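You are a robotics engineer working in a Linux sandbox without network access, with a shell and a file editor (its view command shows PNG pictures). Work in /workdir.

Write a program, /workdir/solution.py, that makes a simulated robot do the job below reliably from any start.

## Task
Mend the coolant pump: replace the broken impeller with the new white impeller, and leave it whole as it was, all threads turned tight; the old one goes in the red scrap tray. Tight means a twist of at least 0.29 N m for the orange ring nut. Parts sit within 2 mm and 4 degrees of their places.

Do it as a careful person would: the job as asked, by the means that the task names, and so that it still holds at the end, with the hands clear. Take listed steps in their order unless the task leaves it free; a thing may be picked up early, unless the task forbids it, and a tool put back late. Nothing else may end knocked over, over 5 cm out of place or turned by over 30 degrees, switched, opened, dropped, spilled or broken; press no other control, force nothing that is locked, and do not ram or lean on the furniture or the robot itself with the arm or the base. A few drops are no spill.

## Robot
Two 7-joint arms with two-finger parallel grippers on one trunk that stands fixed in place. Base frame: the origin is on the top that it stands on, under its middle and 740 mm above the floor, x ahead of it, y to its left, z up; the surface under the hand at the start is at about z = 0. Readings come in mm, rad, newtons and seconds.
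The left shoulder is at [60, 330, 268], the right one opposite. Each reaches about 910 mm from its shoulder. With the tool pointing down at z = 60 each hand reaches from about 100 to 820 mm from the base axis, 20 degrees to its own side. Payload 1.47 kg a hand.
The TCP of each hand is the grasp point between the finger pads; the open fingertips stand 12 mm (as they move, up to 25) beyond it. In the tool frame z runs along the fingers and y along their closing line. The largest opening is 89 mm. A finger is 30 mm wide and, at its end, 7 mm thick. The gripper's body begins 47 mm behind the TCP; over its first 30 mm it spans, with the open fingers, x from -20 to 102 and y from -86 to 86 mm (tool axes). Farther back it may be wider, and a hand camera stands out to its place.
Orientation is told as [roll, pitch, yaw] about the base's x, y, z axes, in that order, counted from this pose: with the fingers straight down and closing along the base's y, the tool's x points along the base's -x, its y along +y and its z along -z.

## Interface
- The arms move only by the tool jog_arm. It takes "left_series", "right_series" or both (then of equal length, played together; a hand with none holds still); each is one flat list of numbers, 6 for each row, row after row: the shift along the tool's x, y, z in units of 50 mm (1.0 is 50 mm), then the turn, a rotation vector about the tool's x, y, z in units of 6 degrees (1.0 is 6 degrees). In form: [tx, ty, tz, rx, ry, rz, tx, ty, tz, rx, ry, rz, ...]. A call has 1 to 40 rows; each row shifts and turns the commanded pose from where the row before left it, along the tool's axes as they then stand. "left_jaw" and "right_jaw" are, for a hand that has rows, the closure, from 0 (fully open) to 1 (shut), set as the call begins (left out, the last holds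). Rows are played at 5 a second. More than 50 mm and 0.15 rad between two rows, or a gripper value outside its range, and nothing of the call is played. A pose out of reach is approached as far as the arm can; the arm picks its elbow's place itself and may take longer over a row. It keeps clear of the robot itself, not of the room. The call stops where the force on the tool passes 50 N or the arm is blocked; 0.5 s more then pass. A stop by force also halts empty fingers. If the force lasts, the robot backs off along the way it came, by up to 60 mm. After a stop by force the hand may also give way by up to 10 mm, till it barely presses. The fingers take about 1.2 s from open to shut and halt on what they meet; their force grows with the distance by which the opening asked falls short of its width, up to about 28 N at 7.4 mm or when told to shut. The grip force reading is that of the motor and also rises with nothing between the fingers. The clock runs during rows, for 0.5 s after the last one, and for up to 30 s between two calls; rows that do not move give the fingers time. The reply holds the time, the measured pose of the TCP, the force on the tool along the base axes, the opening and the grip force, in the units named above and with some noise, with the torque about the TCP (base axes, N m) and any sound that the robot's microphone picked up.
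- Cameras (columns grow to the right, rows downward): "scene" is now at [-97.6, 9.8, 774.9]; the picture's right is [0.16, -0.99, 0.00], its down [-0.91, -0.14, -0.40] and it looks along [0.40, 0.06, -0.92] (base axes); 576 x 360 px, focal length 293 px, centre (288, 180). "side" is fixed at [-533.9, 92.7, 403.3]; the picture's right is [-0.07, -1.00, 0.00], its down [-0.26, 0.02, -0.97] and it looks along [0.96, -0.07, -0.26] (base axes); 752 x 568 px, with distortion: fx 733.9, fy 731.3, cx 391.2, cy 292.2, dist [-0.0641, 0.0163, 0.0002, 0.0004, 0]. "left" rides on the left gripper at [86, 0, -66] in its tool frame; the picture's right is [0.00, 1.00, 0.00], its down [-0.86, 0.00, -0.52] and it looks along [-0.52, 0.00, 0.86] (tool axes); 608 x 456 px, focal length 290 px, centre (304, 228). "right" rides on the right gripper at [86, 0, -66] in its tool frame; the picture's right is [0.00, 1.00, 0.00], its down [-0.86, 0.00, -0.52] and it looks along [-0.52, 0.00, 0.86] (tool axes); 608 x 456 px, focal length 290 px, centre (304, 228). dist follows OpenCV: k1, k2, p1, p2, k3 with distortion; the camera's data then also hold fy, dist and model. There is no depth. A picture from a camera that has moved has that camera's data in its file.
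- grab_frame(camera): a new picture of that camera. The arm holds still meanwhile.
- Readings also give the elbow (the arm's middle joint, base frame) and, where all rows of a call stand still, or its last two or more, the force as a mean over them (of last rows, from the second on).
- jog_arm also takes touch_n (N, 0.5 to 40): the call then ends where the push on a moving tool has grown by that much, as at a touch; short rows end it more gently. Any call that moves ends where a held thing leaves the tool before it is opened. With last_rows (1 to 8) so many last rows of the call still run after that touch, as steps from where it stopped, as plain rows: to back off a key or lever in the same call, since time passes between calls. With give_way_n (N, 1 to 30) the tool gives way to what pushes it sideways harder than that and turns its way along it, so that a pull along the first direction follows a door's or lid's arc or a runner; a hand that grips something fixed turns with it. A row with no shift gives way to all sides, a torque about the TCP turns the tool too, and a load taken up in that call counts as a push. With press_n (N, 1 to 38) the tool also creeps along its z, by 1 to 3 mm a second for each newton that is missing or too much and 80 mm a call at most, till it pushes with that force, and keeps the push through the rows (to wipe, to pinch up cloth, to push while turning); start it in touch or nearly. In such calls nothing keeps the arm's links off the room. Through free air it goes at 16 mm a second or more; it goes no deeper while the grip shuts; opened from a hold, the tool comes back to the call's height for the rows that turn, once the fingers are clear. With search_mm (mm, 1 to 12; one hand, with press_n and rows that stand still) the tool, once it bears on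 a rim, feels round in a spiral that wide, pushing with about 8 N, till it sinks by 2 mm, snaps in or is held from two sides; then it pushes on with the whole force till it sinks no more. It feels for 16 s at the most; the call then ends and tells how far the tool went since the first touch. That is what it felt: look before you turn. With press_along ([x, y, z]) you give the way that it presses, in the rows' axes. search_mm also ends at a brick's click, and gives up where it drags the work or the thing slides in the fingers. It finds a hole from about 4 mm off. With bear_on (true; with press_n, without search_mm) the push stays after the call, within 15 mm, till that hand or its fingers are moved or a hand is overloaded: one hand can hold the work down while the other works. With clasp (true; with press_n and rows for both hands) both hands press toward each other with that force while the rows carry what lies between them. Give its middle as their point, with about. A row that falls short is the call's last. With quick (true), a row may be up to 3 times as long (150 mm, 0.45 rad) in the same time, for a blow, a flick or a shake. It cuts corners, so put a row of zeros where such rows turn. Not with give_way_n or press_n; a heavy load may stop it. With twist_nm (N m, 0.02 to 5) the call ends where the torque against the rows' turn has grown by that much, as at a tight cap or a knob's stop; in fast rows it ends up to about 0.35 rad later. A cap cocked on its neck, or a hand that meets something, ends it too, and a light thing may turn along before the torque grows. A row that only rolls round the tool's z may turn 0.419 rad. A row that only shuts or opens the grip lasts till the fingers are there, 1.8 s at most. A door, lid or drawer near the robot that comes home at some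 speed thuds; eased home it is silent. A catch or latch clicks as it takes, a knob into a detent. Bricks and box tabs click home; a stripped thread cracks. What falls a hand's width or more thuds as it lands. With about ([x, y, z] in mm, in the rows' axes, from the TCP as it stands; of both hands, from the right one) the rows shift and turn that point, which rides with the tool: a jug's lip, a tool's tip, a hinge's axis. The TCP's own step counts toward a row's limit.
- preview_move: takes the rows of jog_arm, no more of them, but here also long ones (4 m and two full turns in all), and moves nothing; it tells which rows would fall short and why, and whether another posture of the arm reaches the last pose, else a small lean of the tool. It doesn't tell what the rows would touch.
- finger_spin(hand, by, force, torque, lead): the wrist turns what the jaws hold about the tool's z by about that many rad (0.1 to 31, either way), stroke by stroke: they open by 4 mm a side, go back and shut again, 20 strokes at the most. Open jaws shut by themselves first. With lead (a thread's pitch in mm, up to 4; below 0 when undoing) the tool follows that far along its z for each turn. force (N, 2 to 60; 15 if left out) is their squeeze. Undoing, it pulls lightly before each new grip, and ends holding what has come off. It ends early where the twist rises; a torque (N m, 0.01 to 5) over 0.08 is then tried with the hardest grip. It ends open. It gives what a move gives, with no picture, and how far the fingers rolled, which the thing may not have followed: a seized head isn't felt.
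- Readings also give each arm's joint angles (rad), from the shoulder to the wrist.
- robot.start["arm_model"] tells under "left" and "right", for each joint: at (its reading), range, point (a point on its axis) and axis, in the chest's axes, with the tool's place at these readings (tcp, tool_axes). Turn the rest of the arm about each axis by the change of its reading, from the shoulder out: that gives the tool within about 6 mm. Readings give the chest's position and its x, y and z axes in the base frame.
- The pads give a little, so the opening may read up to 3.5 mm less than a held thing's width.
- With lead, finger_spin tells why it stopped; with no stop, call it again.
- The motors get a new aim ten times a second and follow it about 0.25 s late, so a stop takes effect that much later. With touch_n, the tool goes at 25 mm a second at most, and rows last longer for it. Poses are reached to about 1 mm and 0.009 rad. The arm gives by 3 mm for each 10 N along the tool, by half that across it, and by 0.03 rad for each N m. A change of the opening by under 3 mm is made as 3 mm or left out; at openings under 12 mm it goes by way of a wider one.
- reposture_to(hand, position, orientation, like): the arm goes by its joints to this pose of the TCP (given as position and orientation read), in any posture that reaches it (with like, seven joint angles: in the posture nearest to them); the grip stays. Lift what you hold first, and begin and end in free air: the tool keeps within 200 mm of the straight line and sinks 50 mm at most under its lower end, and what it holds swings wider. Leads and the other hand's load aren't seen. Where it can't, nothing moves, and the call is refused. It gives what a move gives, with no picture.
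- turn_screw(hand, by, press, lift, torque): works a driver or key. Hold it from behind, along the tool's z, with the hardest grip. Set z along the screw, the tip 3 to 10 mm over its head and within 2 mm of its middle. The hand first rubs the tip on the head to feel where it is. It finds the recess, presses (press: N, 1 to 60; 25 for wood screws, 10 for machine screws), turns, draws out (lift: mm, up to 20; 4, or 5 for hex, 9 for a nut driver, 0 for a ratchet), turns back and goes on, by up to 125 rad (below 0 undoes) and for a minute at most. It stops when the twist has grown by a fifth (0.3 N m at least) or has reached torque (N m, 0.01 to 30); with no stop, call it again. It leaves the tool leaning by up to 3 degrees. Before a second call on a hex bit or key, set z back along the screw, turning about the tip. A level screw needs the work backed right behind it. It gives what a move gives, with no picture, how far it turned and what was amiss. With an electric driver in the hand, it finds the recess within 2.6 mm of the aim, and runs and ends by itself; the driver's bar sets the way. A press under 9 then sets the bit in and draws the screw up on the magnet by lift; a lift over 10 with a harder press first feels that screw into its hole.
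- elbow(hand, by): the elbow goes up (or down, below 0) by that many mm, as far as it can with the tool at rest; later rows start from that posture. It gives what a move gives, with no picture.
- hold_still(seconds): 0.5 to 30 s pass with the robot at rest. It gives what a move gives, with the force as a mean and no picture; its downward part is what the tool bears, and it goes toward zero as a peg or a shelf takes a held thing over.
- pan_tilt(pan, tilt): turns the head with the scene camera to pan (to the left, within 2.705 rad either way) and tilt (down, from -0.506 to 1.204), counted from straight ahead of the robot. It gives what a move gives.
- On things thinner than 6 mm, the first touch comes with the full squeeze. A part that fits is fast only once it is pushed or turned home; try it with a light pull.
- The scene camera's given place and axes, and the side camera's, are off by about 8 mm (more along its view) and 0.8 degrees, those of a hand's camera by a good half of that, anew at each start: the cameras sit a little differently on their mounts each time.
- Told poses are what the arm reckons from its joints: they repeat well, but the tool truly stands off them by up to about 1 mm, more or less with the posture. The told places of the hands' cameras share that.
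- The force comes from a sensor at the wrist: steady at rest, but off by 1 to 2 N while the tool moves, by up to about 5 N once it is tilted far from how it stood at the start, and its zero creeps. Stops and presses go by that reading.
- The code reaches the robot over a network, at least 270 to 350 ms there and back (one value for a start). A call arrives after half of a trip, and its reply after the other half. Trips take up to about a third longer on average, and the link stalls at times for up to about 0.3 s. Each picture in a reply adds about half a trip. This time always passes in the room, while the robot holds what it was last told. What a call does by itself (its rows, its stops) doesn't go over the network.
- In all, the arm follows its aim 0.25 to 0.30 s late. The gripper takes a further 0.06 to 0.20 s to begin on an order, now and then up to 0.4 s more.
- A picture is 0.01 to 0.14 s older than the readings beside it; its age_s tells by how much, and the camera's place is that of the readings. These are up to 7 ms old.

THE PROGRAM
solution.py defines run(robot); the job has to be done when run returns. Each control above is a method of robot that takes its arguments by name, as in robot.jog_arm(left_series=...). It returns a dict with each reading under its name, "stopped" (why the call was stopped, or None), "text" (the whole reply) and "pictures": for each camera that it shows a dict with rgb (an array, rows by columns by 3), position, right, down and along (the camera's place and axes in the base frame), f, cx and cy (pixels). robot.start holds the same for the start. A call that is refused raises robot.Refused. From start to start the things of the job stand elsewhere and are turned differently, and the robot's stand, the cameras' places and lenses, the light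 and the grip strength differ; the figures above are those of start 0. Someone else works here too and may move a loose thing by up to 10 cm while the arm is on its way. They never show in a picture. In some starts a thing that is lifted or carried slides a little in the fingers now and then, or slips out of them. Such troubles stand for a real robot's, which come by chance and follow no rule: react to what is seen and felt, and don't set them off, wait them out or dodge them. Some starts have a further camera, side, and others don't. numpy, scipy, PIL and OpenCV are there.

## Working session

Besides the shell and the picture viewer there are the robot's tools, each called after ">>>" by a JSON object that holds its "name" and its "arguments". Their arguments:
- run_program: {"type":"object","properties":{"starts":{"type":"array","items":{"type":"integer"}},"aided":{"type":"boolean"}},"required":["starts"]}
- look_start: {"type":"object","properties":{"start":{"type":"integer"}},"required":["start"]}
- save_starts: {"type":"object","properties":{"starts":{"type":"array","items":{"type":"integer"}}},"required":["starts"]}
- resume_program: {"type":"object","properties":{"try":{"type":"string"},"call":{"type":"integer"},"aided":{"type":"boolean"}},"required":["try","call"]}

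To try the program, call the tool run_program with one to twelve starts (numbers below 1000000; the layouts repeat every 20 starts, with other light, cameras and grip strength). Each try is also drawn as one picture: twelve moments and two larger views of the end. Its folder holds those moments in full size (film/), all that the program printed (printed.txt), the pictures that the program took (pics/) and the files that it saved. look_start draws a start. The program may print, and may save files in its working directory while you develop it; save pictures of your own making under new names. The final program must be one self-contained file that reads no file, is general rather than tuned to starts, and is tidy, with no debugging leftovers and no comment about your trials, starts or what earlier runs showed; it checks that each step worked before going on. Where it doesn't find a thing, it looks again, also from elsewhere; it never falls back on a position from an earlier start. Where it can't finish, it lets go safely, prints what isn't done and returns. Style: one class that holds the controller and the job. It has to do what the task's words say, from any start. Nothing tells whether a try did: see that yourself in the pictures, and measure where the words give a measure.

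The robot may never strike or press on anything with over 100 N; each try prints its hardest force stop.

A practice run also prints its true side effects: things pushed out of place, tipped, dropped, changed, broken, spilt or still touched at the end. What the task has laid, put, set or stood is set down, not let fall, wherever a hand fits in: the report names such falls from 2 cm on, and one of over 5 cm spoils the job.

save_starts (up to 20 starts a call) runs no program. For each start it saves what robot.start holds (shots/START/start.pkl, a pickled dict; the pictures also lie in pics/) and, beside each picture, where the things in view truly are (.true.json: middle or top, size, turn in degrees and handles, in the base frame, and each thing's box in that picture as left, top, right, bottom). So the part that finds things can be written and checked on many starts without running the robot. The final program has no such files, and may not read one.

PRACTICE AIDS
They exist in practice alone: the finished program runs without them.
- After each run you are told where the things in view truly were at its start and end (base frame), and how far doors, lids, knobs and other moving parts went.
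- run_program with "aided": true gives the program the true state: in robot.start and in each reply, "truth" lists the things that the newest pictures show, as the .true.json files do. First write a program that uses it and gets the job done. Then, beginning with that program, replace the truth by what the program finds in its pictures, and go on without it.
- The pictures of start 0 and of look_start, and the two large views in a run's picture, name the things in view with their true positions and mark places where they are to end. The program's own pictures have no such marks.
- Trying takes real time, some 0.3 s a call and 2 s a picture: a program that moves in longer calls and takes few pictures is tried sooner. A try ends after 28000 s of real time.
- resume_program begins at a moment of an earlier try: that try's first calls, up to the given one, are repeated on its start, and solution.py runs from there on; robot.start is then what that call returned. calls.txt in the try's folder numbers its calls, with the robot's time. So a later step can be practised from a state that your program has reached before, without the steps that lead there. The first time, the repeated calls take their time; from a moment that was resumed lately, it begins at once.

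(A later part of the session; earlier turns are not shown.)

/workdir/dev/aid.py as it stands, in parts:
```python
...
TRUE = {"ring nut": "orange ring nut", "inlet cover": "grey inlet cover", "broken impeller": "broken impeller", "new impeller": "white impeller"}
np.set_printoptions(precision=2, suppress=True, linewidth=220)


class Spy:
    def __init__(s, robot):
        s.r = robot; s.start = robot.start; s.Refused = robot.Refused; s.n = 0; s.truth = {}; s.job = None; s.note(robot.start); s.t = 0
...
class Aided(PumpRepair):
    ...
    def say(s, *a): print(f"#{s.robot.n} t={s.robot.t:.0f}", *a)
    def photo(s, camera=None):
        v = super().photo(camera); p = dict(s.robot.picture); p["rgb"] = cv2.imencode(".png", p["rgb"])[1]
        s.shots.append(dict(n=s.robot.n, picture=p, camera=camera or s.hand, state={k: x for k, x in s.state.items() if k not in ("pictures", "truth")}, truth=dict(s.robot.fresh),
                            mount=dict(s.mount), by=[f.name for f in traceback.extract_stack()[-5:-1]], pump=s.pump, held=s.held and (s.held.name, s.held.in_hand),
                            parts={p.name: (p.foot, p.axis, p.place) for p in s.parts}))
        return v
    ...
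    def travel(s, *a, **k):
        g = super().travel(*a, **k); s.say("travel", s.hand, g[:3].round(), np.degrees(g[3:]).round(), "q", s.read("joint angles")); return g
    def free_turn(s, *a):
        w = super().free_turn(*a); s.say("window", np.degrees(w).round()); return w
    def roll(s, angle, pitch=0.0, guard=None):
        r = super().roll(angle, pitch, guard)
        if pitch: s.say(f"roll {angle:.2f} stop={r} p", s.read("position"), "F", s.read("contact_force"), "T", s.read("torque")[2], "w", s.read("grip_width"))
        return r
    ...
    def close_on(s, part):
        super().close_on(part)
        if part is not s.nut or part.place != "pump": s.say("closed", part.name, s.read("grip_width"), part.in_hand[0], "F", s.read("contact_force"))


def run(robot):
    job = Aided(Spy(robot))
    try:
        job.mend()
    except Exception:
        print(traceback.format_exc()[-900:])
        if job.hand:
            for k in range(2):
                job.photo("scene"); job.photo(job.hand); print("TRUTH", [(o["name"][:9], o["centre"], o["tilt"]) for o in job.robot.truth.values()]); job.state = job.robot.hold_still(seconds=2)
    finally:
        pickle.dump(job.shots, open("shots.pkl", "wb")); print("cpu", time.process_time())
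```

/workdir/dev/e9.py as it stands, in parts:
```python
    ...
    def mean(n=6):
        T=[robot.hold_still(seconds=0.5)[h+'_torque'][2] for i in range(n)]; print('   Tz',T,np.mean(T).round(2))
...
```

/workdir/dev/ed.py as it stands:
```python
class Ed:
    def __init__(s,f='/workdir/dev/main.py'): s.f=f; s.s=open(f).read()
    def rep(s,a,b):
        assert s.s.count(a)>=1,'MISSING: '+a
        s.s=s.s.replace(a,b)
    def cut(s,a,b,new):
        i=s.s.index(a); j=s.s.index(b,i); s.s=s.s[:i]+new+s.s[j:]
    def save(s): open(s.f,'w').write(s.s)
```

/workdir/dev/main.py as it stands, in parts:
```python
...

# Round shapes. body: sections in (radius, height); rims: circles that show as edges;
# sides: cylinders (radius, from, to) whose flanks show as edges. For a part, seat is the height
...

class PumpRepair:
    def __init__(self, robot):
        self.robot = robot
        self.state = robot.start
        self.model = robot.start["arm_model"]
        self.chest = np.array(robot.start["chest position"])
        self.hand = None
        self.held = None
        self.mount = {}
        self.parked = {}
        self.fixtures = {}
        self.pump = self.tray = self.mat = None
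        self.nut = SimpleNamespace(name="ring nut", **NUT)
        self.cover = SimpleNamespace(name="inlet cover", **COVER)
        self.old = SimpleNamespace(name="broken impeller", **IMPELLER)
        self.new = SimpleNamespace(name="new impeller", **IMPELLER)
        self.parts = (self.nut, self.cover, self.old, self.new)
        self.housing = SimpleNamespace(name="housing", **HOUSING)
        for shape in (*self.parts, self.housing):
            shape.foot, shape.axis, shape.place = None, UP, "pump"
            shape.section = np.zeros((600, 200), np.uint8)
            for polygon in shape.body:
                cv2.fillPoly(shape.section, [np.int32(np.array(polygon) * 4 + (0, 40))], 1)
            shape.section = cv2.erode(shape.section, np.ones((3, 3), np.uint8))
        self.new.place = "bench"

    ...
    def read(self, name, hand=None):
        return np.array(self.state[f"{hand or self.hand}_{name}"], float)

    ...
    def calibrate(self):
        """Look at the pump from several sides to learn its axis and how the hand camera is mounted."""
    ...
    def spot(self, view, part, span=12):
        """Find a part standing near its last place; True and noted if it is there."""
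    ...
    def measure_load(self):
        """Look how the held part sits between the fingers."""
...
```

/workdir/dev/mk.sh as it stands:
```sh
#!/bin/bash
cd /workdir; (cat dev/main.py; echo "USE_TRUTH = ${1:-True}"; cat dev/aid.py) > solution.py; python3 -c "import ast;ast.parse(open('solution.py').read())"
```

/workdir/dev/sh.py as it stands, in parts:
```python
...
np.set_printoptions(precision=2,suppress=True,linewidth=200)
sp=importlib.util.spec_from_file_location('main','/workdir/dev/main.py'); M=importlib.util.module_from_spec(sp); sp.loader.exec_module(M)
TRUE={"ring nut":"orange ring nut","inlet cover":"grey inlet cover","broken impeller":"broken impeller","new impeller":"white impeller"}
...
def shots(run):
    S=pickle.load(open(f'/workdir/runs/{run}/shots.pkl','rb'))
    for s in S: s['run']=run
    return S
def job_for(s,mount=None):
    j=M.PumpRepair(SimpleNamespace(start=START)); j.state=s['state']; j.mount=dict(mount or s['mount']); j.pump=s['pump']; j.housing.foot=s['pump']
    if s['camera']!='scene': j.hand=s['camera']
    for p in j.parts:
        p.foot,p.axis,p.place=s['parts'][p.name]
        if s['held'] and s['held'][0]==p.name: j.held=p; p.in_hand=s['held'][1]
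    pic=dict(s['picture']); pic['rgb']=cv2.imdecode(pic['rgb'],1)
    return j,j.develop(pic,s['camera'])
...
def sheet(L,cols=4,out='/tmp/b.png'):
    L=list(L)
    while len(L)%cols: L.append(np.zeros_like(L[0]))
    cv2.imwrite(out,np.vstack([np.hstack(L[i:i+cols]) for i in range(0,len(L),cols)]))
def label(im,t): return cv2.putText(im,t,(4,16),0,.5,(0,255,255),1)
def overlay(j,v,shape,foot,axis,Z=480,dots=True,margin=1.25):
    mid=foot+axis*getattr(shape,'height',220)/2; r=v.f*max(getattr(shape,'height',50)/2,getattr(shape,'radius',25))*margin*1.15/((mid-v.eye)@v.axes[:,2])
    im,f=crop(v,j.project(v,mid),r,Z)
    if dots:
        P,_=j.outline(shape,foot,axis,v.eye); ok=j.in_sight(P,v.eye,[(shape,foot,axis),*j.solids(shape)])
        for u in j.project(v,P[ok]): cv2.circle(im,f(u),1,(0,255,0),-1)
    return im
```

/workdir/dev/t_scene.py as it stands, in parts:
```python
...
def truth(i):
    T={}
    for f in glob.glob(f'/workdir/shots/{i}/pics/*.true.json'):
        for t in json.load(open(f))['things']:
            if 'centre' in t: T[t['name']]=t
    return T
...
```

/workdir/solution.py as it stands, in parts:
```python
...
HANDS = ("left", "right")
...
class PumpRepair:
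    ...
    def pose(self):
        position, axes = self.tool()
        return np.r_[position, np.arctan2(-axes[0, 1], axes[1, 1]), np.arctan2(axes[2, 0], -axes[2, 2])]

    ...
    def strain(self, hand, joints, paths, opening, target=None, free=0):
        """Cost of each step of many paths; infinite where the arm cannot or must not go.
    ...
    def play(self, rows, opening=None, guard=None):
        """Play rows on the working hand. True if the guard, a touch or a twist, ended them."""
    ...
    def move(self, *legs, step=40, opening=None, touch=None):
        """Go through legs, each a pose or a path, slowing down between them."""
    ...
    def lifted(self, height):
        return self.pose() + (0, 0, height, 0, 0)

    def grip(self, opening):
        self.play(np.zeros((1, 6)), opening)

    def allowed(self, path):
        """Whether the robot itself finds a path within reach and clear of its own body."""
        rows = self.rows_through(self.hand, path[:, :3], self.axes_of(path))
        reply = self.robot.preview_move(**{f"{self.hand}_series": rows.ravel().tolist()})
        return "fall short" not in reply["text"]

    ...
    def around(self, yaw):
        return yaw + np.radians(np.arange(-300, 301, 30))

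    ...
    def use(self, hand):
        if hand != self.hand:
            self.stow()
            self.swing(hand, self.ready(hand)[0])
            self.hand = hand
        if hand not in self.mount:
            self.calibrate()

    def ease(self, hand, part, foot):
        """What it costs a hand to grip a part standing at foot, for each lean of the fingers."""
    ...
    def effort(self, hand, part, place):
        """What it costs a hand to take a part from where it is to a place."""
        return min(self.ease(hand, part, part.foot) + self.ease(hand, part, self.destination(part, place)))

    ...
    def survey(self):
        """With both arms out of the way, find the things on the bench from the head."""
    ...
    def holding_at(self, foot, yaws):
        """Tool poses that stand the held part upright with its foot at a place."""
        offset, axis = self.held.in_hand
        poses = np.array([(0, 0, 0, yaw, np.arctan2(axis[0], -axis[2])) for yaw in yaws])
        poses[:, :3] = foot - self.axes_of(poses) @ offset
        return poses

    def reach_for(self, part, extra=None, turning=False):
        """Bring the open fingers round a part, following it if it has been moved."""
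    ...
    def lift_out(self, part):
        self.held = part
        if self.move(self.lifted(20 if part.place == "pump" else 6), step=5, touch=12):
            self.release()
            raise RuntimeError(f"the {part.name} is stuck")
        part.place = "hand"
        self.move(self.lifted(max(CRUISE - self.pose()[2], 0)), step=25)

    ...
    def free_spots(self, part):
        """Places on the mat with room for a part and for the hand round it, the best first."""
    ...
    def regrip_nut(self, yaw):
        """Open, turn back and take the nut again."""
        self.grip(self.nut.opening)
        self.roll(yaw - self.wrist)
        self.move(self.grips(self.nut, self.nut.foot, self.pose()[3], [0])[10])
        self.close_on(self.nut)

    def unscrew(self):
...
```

View /tmp/b.png

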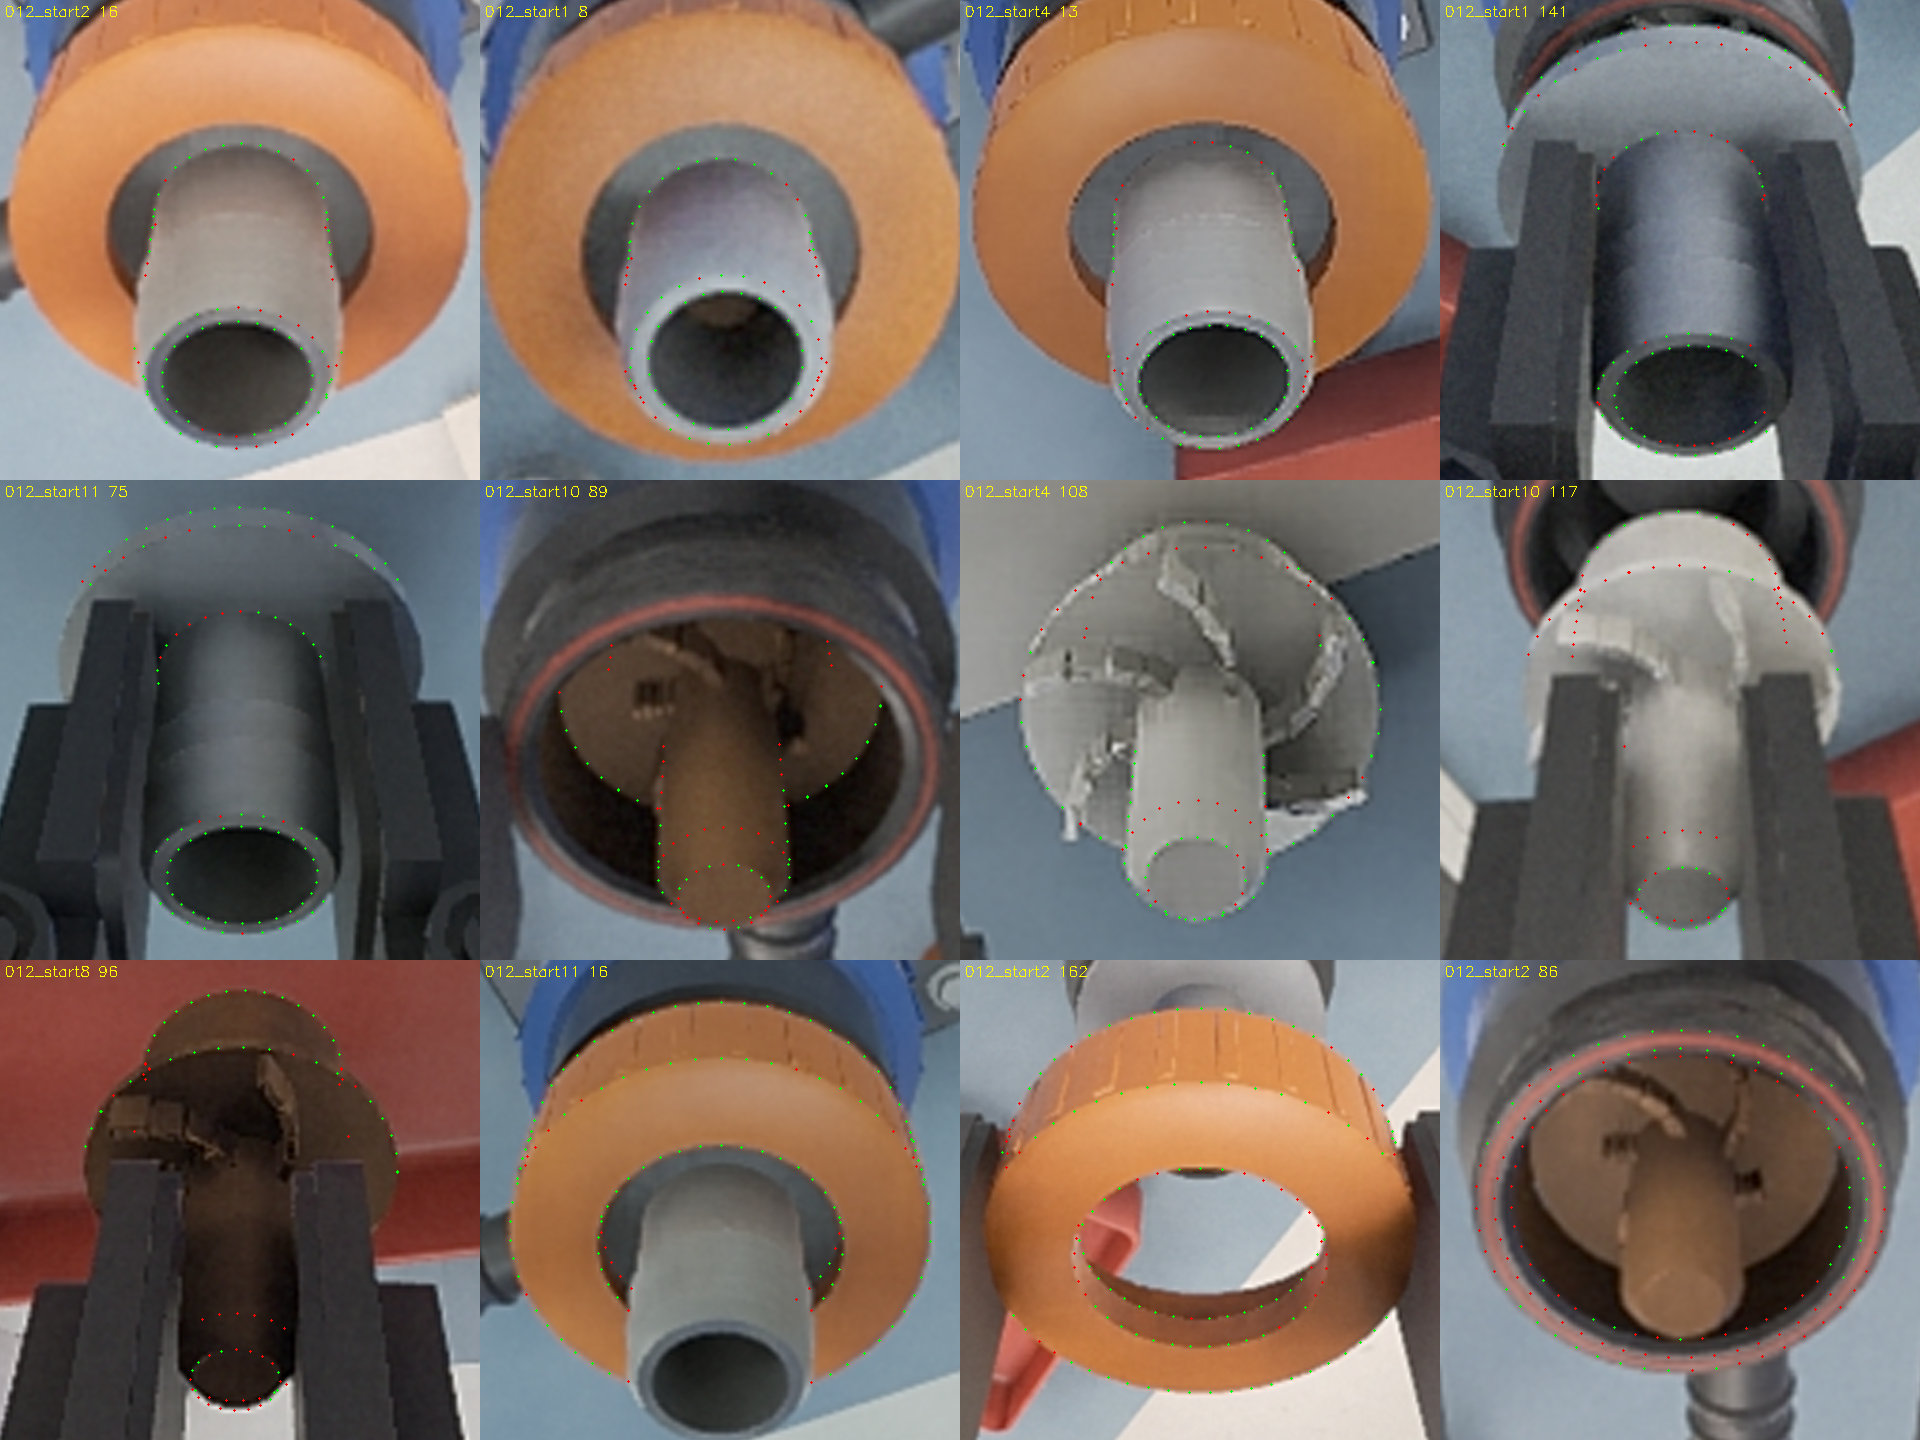

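```bash
cd /workdir; cat > /tmp/e.py <<'E'
import sys; sys.path.insert(0,'/workdir/dev')
from ed import Ed
e=Ed('/workdir/dev/main.py')
s=open('/workdir/dev/main.py').read()
a=s.index("# Round shapes."); b=s.index("class PumpRepair")
s=s[:a]+'''# Round shapes, in (radius, height). body: the section that hides things; rims: circles that show
# as edges; sides: cones, from one circle to another, whose flanks show as edges. For a part, seat is
# the height of its foot in the pump, pinch where the pads take it, tips how low the fingers may go.
NUT = dict(
    body=[(26, 0.3), (28.8, 0.3), (28.8, 16.5), (27, 17.6), (17.1, 17.6), (17.1, 13.3), (26, 13.3)],
    rims=[(29.2, 0), (29, 16.8), (16.87, 17.9), (16.87, 12.9)], sides=[(29.25, 2, 29.25, 16)],
    radius=29, height=18, width=57.5, opening=78, seat=111, pinch=12, tips=4)
COVER = dict(
    body=[(0, 0.3), (19.3, 0.3), (19.3, 6.1), (24.1, 6.1), (24.1, 9.5), (10.8, 9.5), (10.8, 26),
          (11.6, 33), (9.6, 40.6), (0, 40.6)],
    rims=[(19.6, 0), (24.4, 5.8), (24.4, 9.8), (11.1, 9.8), (9.85, 40.9), (8.03, 40.9)],
    sides=[(11.1, 12, 11.1, 24), (12, 33, 9.85, 40.5)],
    radius=24.5, height=41, width=22.5, opening=56, seat=114, pinch=33, tips=14)
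IMPELLER = dict(
    body=[(0, 0.3), (13.5, 0.3), (13.5, 18), (19, 20.5), (19, 21.7), (6.3, 21.7), (6.3, 50), (4.2, 52.5),
          (0, 52.5)],
    rims=[(13.8, 0), (19.35, 22), (4.5, 52.8)], sides=[(13.8, 1, 13.8, 17), (6.57, 31, 6.57, 50)],
    radius=19, height=53, width=12.9, opening=46, seat=84, pinch=47, tips=38)
HOUSING = dict(
    body=[(0, 0), (33, 0), (33, 72), (28, 72), (28, 105), (25, 105), (25, 118), (20.5, 118), (20.5, 101),
          (15, 101), (15, 84), (0, 84)],
    rims=[(20.2, 118.3), (21.9, 119.9), (24.15, 119.9)], sides=[], height=120)


'''+s[b:]
open('/workdir/dev/main.py','w').write(s)
e=Ed('/workdir/dev/main.py')
e.rep('''            for polygon in shape.body:
                cv2.fillPoly(shape.section, [np.int32(np.array(polygon) * 4 + (0, 40))], 1)
            shape.section = cv2.erode(shape.section, np.ones((3, 3), np.uint8))
''','''            cv2.fillPoly(shape.section, [np.int32(np.array(shape.body) * 4 + (0, 40.5))], 1)
''')
e.save()
E
python3 /tmp/e.py
cat > dev/t_fit.py <<'E'
import sys; sys.path.insert(0,'/workdir/dev')
from sh import *
import time
UP=M.UP; R={}; bad=[]
for run in sys.argv[1:]:
    S=shots(run); cal=[s for s in S if 'calibrate' in s['by']]; mount={}
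    for k in range(0,len(cal),4):
        js=[job_for(s,{'x':0}) for s in cal[k:k+4]]; j=js[-1][0]; V=[v for _,v in js]; j.mount={}
        it=iter(V); j.photo=lambda:next(it); j.travel=j.move=j.roll=j.shift_scene=lambda *a,**k:None; j.free_turn=lambda h:(0,5); j.wrist=0
        if k==0: j.shift_scene=lambda d:[setattr(p,'foot',p.foot+d*(1,1,0)) for p in (*j.parts,j.housing) if p.foot is not None] and setattr(j,'pump',j.pump+d*(1,1,0))
        j.calibrate(); mount.update(j.mount)
        if k==0: pump=j.pump
        print(run,mount[j.hand]*[1,1,1,1e3,1e3,1e3],pump)
    for s in S:
        if s['camera'] not in mount or 'calibrate' in s['by']: continue
        j,v=job_for(s,mount); j.photo=lambda:v; j.pump=j.housing.foot=pump; sc=[]
        o=j.settle; j.settle=lambda *a,**k:(sc.append(o(*a,**k)),sc[-1])[1]
        if j.held:
            if 'measure_load' not in s['by']: continue
            p=j.held; j.measure_load(); foot,axis=sc[-1][1:]; key=p.name+' held'
        else:
            c=[p for p in j.parts if p.foot is not None and np.linalg.norm((p.foot-v.tcp)[:2])<25 and TRUE[p.name] in s['truth']]
            if not c: continue
            p=max(c,key=lambda p:p.seat+50*(p is j.nut)); j.spot(v,p); foot,axis=sc[-1][1:]; key=p.name+' '+p.place
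        t=s['truth'].get(TRUE[p.name])
        if not t: continue
        err=(foot+axis*p.height/2-t['centre'])@v.tool_axes*[1,1,-1]+[0,0,.5*(p is not j.nut and p is not j.held)]; ax=np.degrees(axis@v.tool_axes)[:2]
        if np.abs(err).max()>2 or np.hypot(*ax)>t['tilt']+2.5: print('   BAD',run,s['n'],key,err,ax,t['tilt'],round(sc[-1][0],2)); bad.append(label(overlay(j,v,p,foot,axis),f"{run} {s['n']}"))
        else: R.setdefault(key,[]).append(np.r_[err,ax,sc[-1][0]])
for k in sorted(R): a=np.array(R[k]); print(f"{k:24s}{len(a):3d}",'mean',a.mean(0),'sd',a.std(0),'min score',a[:,-1].min().round(2))
if bad: sheet(bad[:12])
E
time python3 dev/t_fit.py 012_start{0,1,2,3,4,5,6,7,8,9,10,11}
```

```text
012_start0 [-6.17  1.13  1.39  0.13  0.89  0.42] [225.53  56.33   0.  ]
   BAD 012_start0 128 inlet cover bench [110.04  -3.88   0.28] [ 0.18 -0.07] 0 0.07
   BAD 012_start0 131 inlet cover bench [0.6  0.67 0.02] [-15.07   0.24] 0 0.88
   BAD 012_start0 134 inlet cover bench [0.41 0.85 0.06] [-15.04   0.15] 0 0.85
   BAD 012_start0 141 inlet cover held [0.28 0.9  0.55] [-15.83   0.14] 0 0.81
   BAD 012_start0 148 inlet cover pump [ 0.15  0.51 -0.49] [-15.96   0.5 ] 0 0.88
012_start1 [ -5.5    1.51   8.23 -10.63   2.05   1.57] [155.76 -13.78   0.  ]
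   BAD 012_start1 107 new impeller bench [ 6.33 -3.51 -1.8 ] [15.51 -0.04] 0 0.21
   BAD 012_start1 110 new impeller bench [-0.31  0.22  0.89] [15.55  0.04] 0 0.76
   BAD 012_start1 113 new impeller bench [0.29 0.23 1.23] [15.54  0.03] 0 0.77
   BAD 012_start1 120 new impeller held [2.49 0.47 1.92] [15.74  0.06] 0 0.79
   BAD 012_start1 127 new impeller pump [-0.62 -0.03  0.15] [14.8   0.49] 0 0.77
012_start2 [ 0.28  2.97 -4.05 -6.48  2.2   4.91] [226.57  56.09   0.  ]
012_start3 [-1.11 -1.86 -3.1   5.89 -5.63  3.82] [169.42  -0.15   0.  ]
   BAD 012_start3 75 inlet cover held [-1.66  0.08 -2.41] [-2.77  0.08] 1 0.71
   BAD 012_start3 107 new impeller bench [-0.    0.31 -0.36] [-27.33  -0.03] 0 0.62
   BAD 012_start3 110 new impeller bench [-0.42  0.28 -0.65] [-27.39  -0.06] 0 0.54
   BAD 012_start3 117 new impeller held [-1.11  0.67 -0.87] [-28.01   0.07] 1 0.68
   BAD 012_start3 124 new impeller pump [-2.6   1.14 -3.38] [-26.25  -0.22] 0 0.4
012_start4 [-4.55  5.82 -2.17 -2.77 -1.4  -4.51] [156.12 -14.47   0.  ]
012_start5 [-2.82 -1.33 -2.74 -7.82 -2.69  1.52] [ 169.47 -149.91    0.  ]
   BAD 012_start5 86 broken impeller pump [-0.75 -0.4  -0.84] [-14.1    0.04] 0 0.66
   BAD 012_start5 89 broken impeller pump [-3.49 -0.32 -2.79] [-14.19   0.09] 0 0.43
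   BAD 012_start5 96 broken impeller held [-0.67  0.52  0.02] [-14.29  -0.12] 1 0.8
   BAD 012_start5 103 broken impeller tray [-0.19 -0.08 -0.13] [-15.07  -0.08] 0 0.78
   BAD 012_start5 107 new impeller bench [-0.36  0.36  0.19] [-14.73   0.04] 0 0.61
   BAD 012_start5 110 new impeller bench [-0.5   0.63 -0.14] [-15.07   0.07] 0 0.65
   BAD 012_start5 117 new impeller held [-0.46  0.45 -0.37] [-15.64   0.06] 0 0.84
   BAD 012_start5 124 new impeller pump [-1.54  0.79 -1.16] [-14.45   0.04] 0 0.53
   BAD 012_start5 128 inlet cover bench [-48.79  -0.46  -0.63] [0.21 0.17] 0 0.11
012_start6 [-3.2   3.41  6.26 -6.02  1.11  2.01] [155.53 -14.13   0.  ]
012_start7 [ 1.11  3.28 -0.84  6.88  4.65  1.85] [155.43 -14.5    0.  ]
   BAD 012_start7 108 new impeller bench [0.13 0.07 0.12] [15.21 -0.07] 0 0.77
012_start8 [ 2.29 -2.06 -0.22 -5.67 -0.38 -1.65] [170.29   0.35   0.  ]
   BAD 012_start8 107 new impeller bench [ 0.28 -1.05  0.18] [-27.17   0.17] 0 0.61
   BAD 012_start8 110 new impeller bench [ 0.82 -0.55  0.7 ] [-15.08  -0.  ] 0 0.68
   BAD 012_start8 113 new impeller bench [ 0.1  -0.32  0.24] [-15.17   0.04] 0 0.72
   BAD 012_start8 120 new impeller held [-0.1  -0.05 -0.04] [-16.02   0.07] 0 0.83
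   BAD 012_start8 127 new impeller pump [-0.56 -0.23 -0.42] [-14.86   0.06] 0 0.54
012_start9 [-6.05  2.65 -1.19 -3.44 -1.29 -6.67] [170.48   1.47   0.  ]
012_start10 [-0.66 -0.11 -0.71 -7.57  4.1   2.06] [225.78  56.32   0.  ]
012_start11 [ 0.18  0.48 -5.54 -3.35  3.44  3.57] [226.25  57.25   0.  ]
012_start11 [ 5.28  1.62  0.94 -2.21  5.83  1.62] [226.25  57.25   0.  ]
   BAD 012_start11 124 new impeller bench [0.68 0.21 0.45] [-15.23   0.1 ] 0 0.62
   BAD 012_start11 127 new impeller bench [1.13 0.07 0.94] [-15.16   0.15] 0 0.57
   BAD 012_start11 130 new impeller bench [0.43 0.2  0.01] [-14.95  -0.27] 0 0.65
   BAD 012_start11 137 new impeller held [-0.4   0.53 -1.61] [-16.47   0.07] 1 0.79
   BAD 012_start11 144 new impeller pump [1.18 0.57 0.72] [-14.69  -0.3 ] 0 0.59
broken impeller held     10 mean [-0.52 -0.08 -0.4   0.23  0.02  0.78] sd [0.7  0.53 0.67 0.48 0.09 0.06] min score 0.68
broken impeller pump     20 mean [-0.84  0.19 -0.31  0.35  0.07  0.65] sd [0.61 0.42 0.63 0.47 0.28 0.05] min score 0.57
broken impeller tray     10 mean [-0.35 -0.09 -0.22 -0.01  0.01  0.72] sd [0.43 0.36 0.08 0.55 0.18 0.06] min score 0.59
inlet cover bench        29 mean [-0.09 -0.05 -0.11 -0.1   0.02  0.83] sd [0.66 0.56 0.29 0.42 0.26 0.05] min score 0.72
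inlet cover held         18 mean [-0.14  0.01 -0.09 -0.08  0.03  0.76] sd [0.54 0.54 0.36 0.28 0.07 0.04] min score 0.68
inlet cover pump         31 mean [-0.24 -0.09  0.08  0.07  0.08  0.82] sd [0.61 0.52 0.26 0.39 0.36 0.06] min score 0.67
new impeller bench       12 mean [-0.36 -0.18  0.16  0.13  0.02  0.7 ] sd [0.63 0.4  0.35 0.2  0.14 0.06] min score 0.57
new impeller held         5 mean [-0.11 -0.18 -0.36 -0.37  0.02  0.76] sd [0.63 0.4  0.63 0.47 0.04 0.06] min score 0.68
new impeller pump         7 mean [-0.53 -0.48 -0.48 -0.22  0.11  0.71] sd [0.7  0.18 0.6  0.38 0.16 0.03] min score 0.68
ring nut bench           28 mean [-0.17  0.01 -0.07  0.1  -0.02  0.94] sd [0.61 0.67 0.32 0.27 0.2  0.02] min score 0.88
ring nut held            20 mean [-0.14 -0.07  0.02  0.32  0.    0.85] sd [0.57 0.63 0.35 0.24 0.1  0.04] min score 0.78
ring nut pump            56 mean [ 0.18 -0.1   0.09 -0.05  0.01  0.86] sd [0.64 0.43 0.21 0.38 0.3  0.02] min score 0.81
real	1m3.914s
user	1m0.943s
sys	0m6.715s
```

```bash
cd /workdir; python3 - <<'E'
import sys; sys.path.insert(0,'/workdir/dev')
from ed import Ed
e=Ed('/workdir/dev/t_fit.py')
e.rep("err=(foot+axis*p.height/2-t['centre'])@v.tool_axes*[1,1,-1]+","F=np.c_[np.cross(v.tool_axes[:,1],-UP),v.tool_axes[:,1],UP]; err=(foot+axis*p.height/2-t['centre'])@F+")
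e.rep("axis@v.tool_axes","axis@F")
e.rep("        print(run,mount","        if 0: print(run,mount")
e.rep("if np.abs(err).max()>2 or","if np.abs(err).max()>1.8 or")
e.save()
E
python3 dev/t_fit.py 012_start{0,1,2,3,4,5,6,7,8,9,10,11} | grep BAD
```

```text
   BAD 012_start0 86 broken impeller pump [-1.94  0.24 -1.19] [-0.15 -0.12] 0 0.68
   BAD 012_start0 128 inlet cover bench [110.05  -3.88   0.44] [ 0.1  -0.07] 0 0.07
   BAD 012_start1 107 new impeller bench [ 6.72 -3.51 -0.  ] [ 0.06 -0.04] 0 0.21
   BAD 012_start1 120 new impeller held [1.89 0.47 2.51] [0.55 0.06] 0 0.79
   BAD 012_start3 75 inlet cover held [-1.69  0.08 -2.39] [-2.12  0.08] 1 0.71
   BAD 012_start3 124 new impeller pump [-4.14  1.14 -1.65] [ 1.31 -0.22] 0 0.4
   BAD 012_start5 89 broken impeller pump [-4.25 -0.32 -1.72] [1.36 0.09] 0 0.43
   BAD 012_start5 124 new impeller pump [-1.92  0.79 -0.7 ] [0.67 0.04] 0 0.53
   BAD 012_start5 128 inlet cover bench [-48.79  -0.46  -0.78] [0.03 0.17] 0 0.11
   BAD 012_start9 66 inlet cover pump [-1.83 -0.89 -0.27] [-0.31 -0.07] 0 0.68
```

View /tmp/b.png

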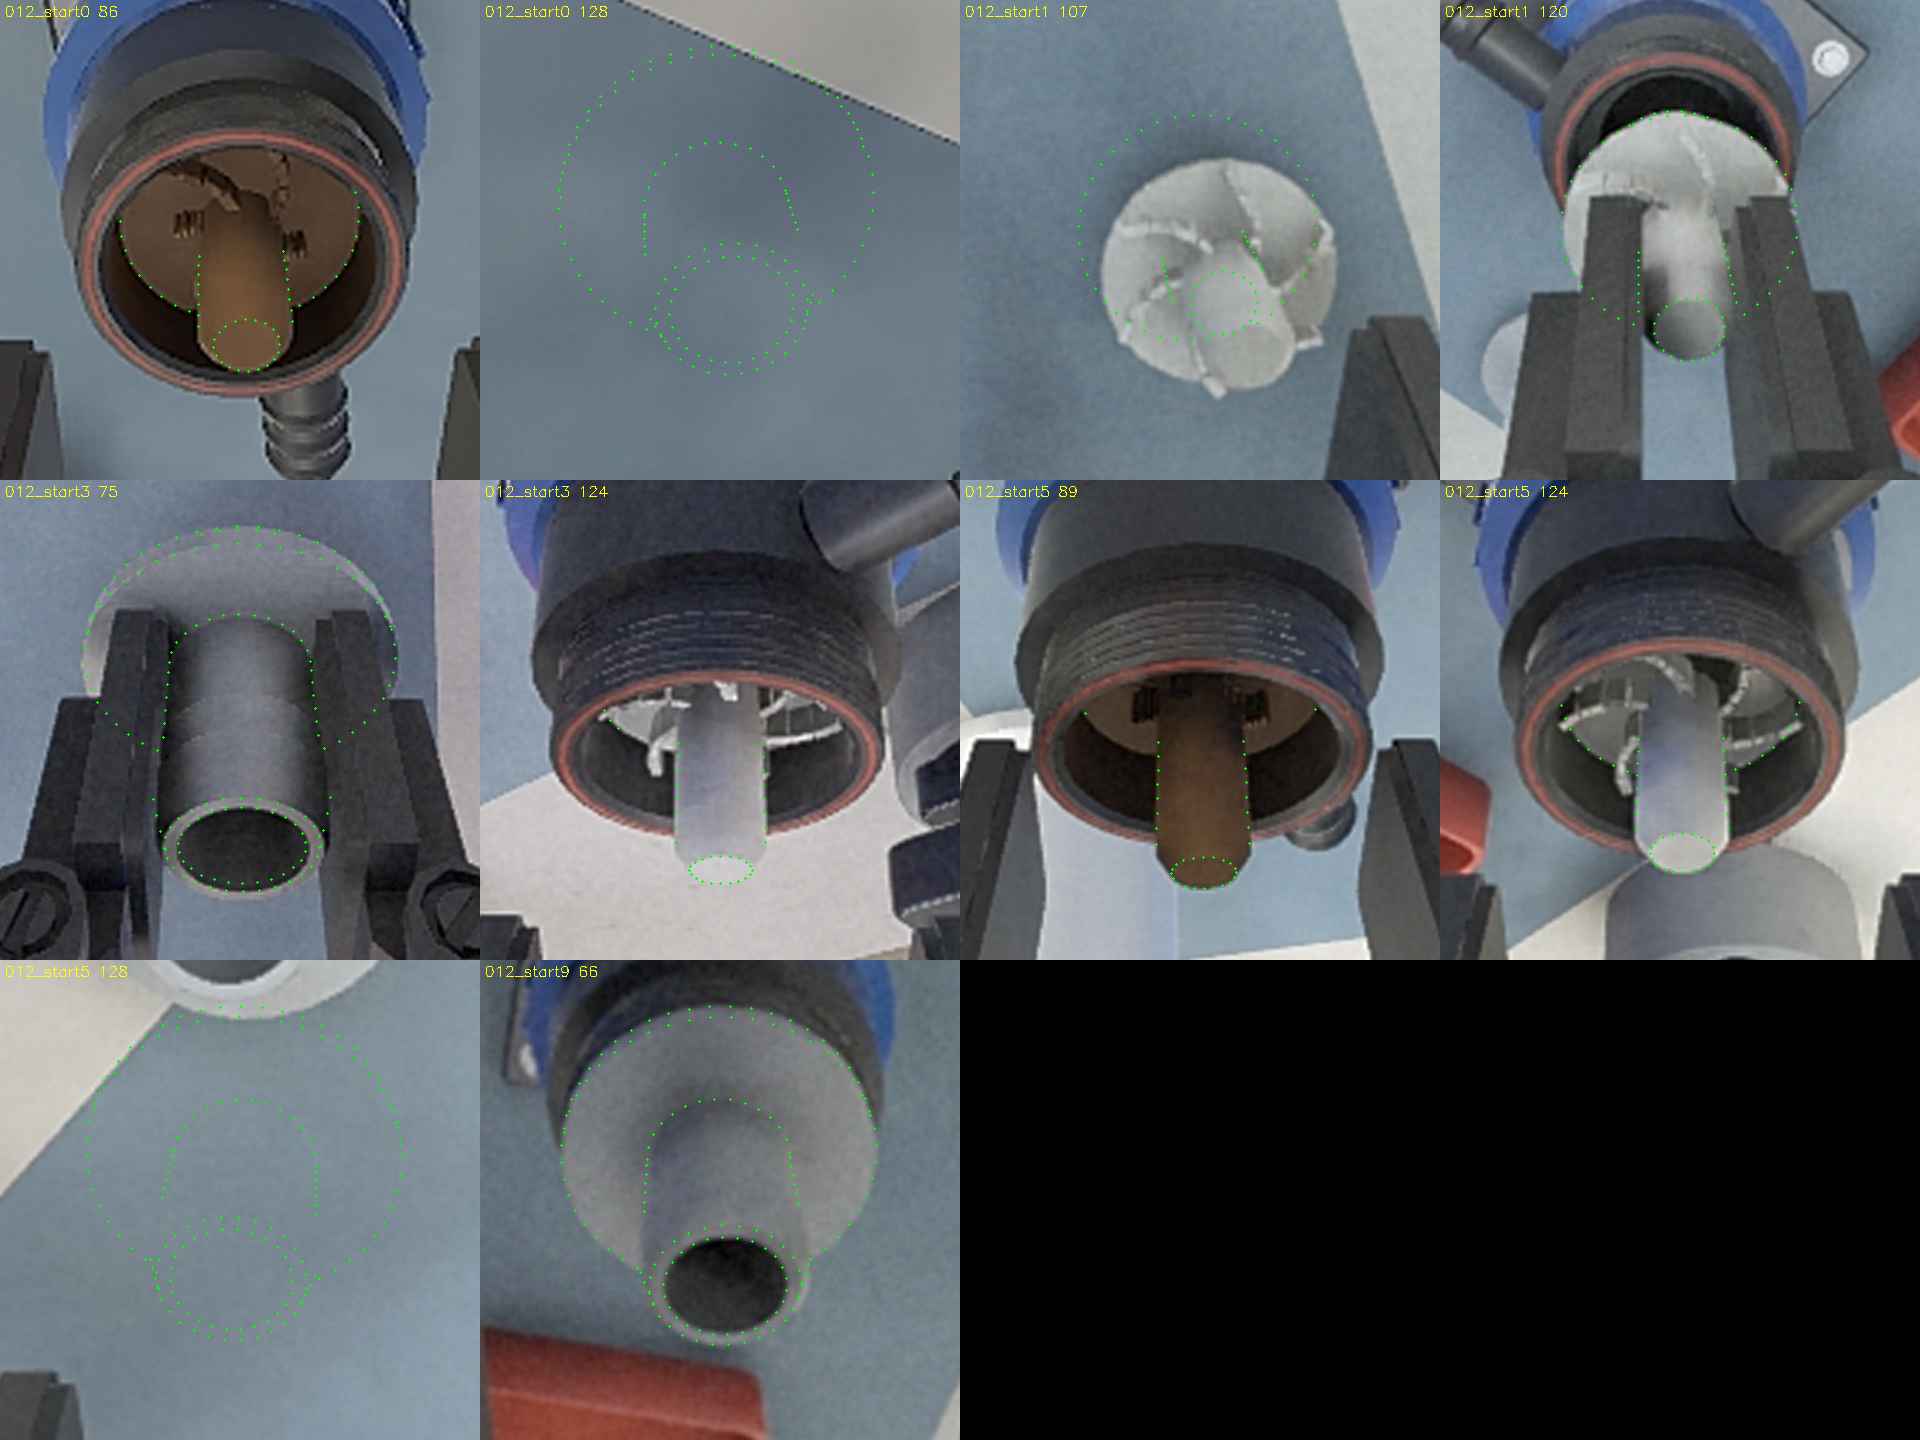

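```bash
cd /workdir; python3 - <<'E'
import sys; sys.path.insert(0,'/workdir/dev')
from ed import Ed
e=Ed('/workdir/dev/aid.py')
e.rep('''np.set_printoptions(precision=2, suppress=True, linewidth=220)
''','''np.set_printoptions(precision=2, suppress=True, linewidth=220)
import builtins
LOG = open("log.txt", "w", buffering=1)
def print(*a): builtins.print(*a, file=LOG)
''')
e.rep('''        print(traceback.format_exc()[-900:])''','''        print(traceback.format_exc()[-900:]); builtins.print("FAILED", traceback.format_exc().split("\\n")[-2])''')
e.save()
E
cat > dev/lab1.py <<'E'


def mend(s):
    rng = np.random.default_rng(int(abs(s.state["left_position"][0]) * 10))
    s.survey()
    s.use(min(HANDS, key=lambda hand: 2 * s.ease(hand, s.nut, s.nut.foot)[0] + s.effort(hand, s.old, "tray")))
    s.reach_for(s.nut, turning=True)
    low, high = s.free_turn(s.pose()[2])
    s.regrip_nut((low + high) / 2 + 0.5)
    def T(tag):
        s.state = s.robot.hold_still(seconds=0.5); s.say("TORQUE", tag, s.read("torque"), s.read("contact_force"), "yaw", np.degrees(s.pose()[3]).round(1), s.read("grip_force"), s.read("grip_width"))
    T("closed")
    for lim in (0.4, 0.15, 0.15):
        r = s.play(np.tile([0, 0, 0, 0, 0, 0.15], (30, 1)), guard={"twist_nm": lim}); s.say("stop", r, s.read("torque")); T(lim)
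    s.grip(78); T("open"); s.photo(); s.say(s.robot.fresh.get("orange ring nut"))
    s.move(s.lifted(40))
    s.unscrew()
    def tr(part):
        o = s.robot.truth[TRUE[part.name]]; return np.array(o["centre"]), o["tilt"], o["yaw"]
    def drop(part):
        spots = s.free_spots(part); foot = spots[rng.integers(min(3, len(spots)))]
        h = rng.uniform(60, 160)
        s.travel(s.holding_at(foot + h * UP, s.around(s.pose()[3])), 0)
        lean = rng.choice([-1, 1]) * rng.uniform(0.3, 0.9)
        goal = s.pose() + (0, 0, 0, 0, lean)
        if not (np.isfinite(s.strain(s.hand, s.read("joint angles"), goal[None, None], 30)).all() and s.allowed(goal[None])):
            lean = -lean; goal = s.pose() + (0, 0, 0, 0, lean)
        if np.isfinite(s.strain(s.hand, s.read("joint angles"), goal[None, None], 30)).all() and s.allowed(goal[None]): s.move(goal)
        else: lean = 0
        s.held = None; s.grip(89); s.state = s.robot.hold_still(seconds=2); part.foot = None
        s.move(np.r_[s.pose()[:2], 240, s.pose()[3], 0]); s.photo(); s.photo("scene"); c, tilt, yaw = tr(part)
        s.say("DROP", part.name, f"h {h:.0f} lean {np.degrees(lean):.0f} ->", (c - foot).round(), "tilt", tilt, "yaw", yaw); builtins.print(part.name[:5], int(h), (c - foot).round(), tilt, end="; ")
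        part.foot, part.axis, part.place = c * (1, 1, 0), UP, "bench"
        return tilt < 3 and abs(c[2] - part.height / 2) < 2
    for part in (s.nut, s.cover, s.old, s.new):
        for k in range(3):
            try:
                if s.held is not part:
                    s.reach_for(part); s.close_on(part); s.lift_out(part)
                if not drop(part): break
            except RuntimeError as e:
                s.say("ERR", e); s.move(s.lifted(max(240 - s.pose()[2], 0))); break
    for part in s.parts:
        if part.foot is not None and not s.held:
            for z in (200, 110):
                try:
                    s.travel(np.array([(*part.foot[:2], z, y, l) for y in s.around(s.pose()[3] + 0.8) for l in (0, -0.27, 0.27)]), 0, 70, lambda g: rng.uniform(0, 1.5)); s.photo()
                except RuntimeError as e: s.say("ERR", e)
    s.travel(np.array([(*s.pump[:2], 240, y, 0) for y in s.around(s.pose()[3])]), 0, 89)
    low, high = s.free_turn(240)
    for yaw in np.linspace(low, high, 5):
        s.roll(yaw - s.wrist); s.photo()
Aided.mend = mend
E
dev/mk.sh True; cat dev/lab1.py >> solution.py
```

```text
(no output)
```

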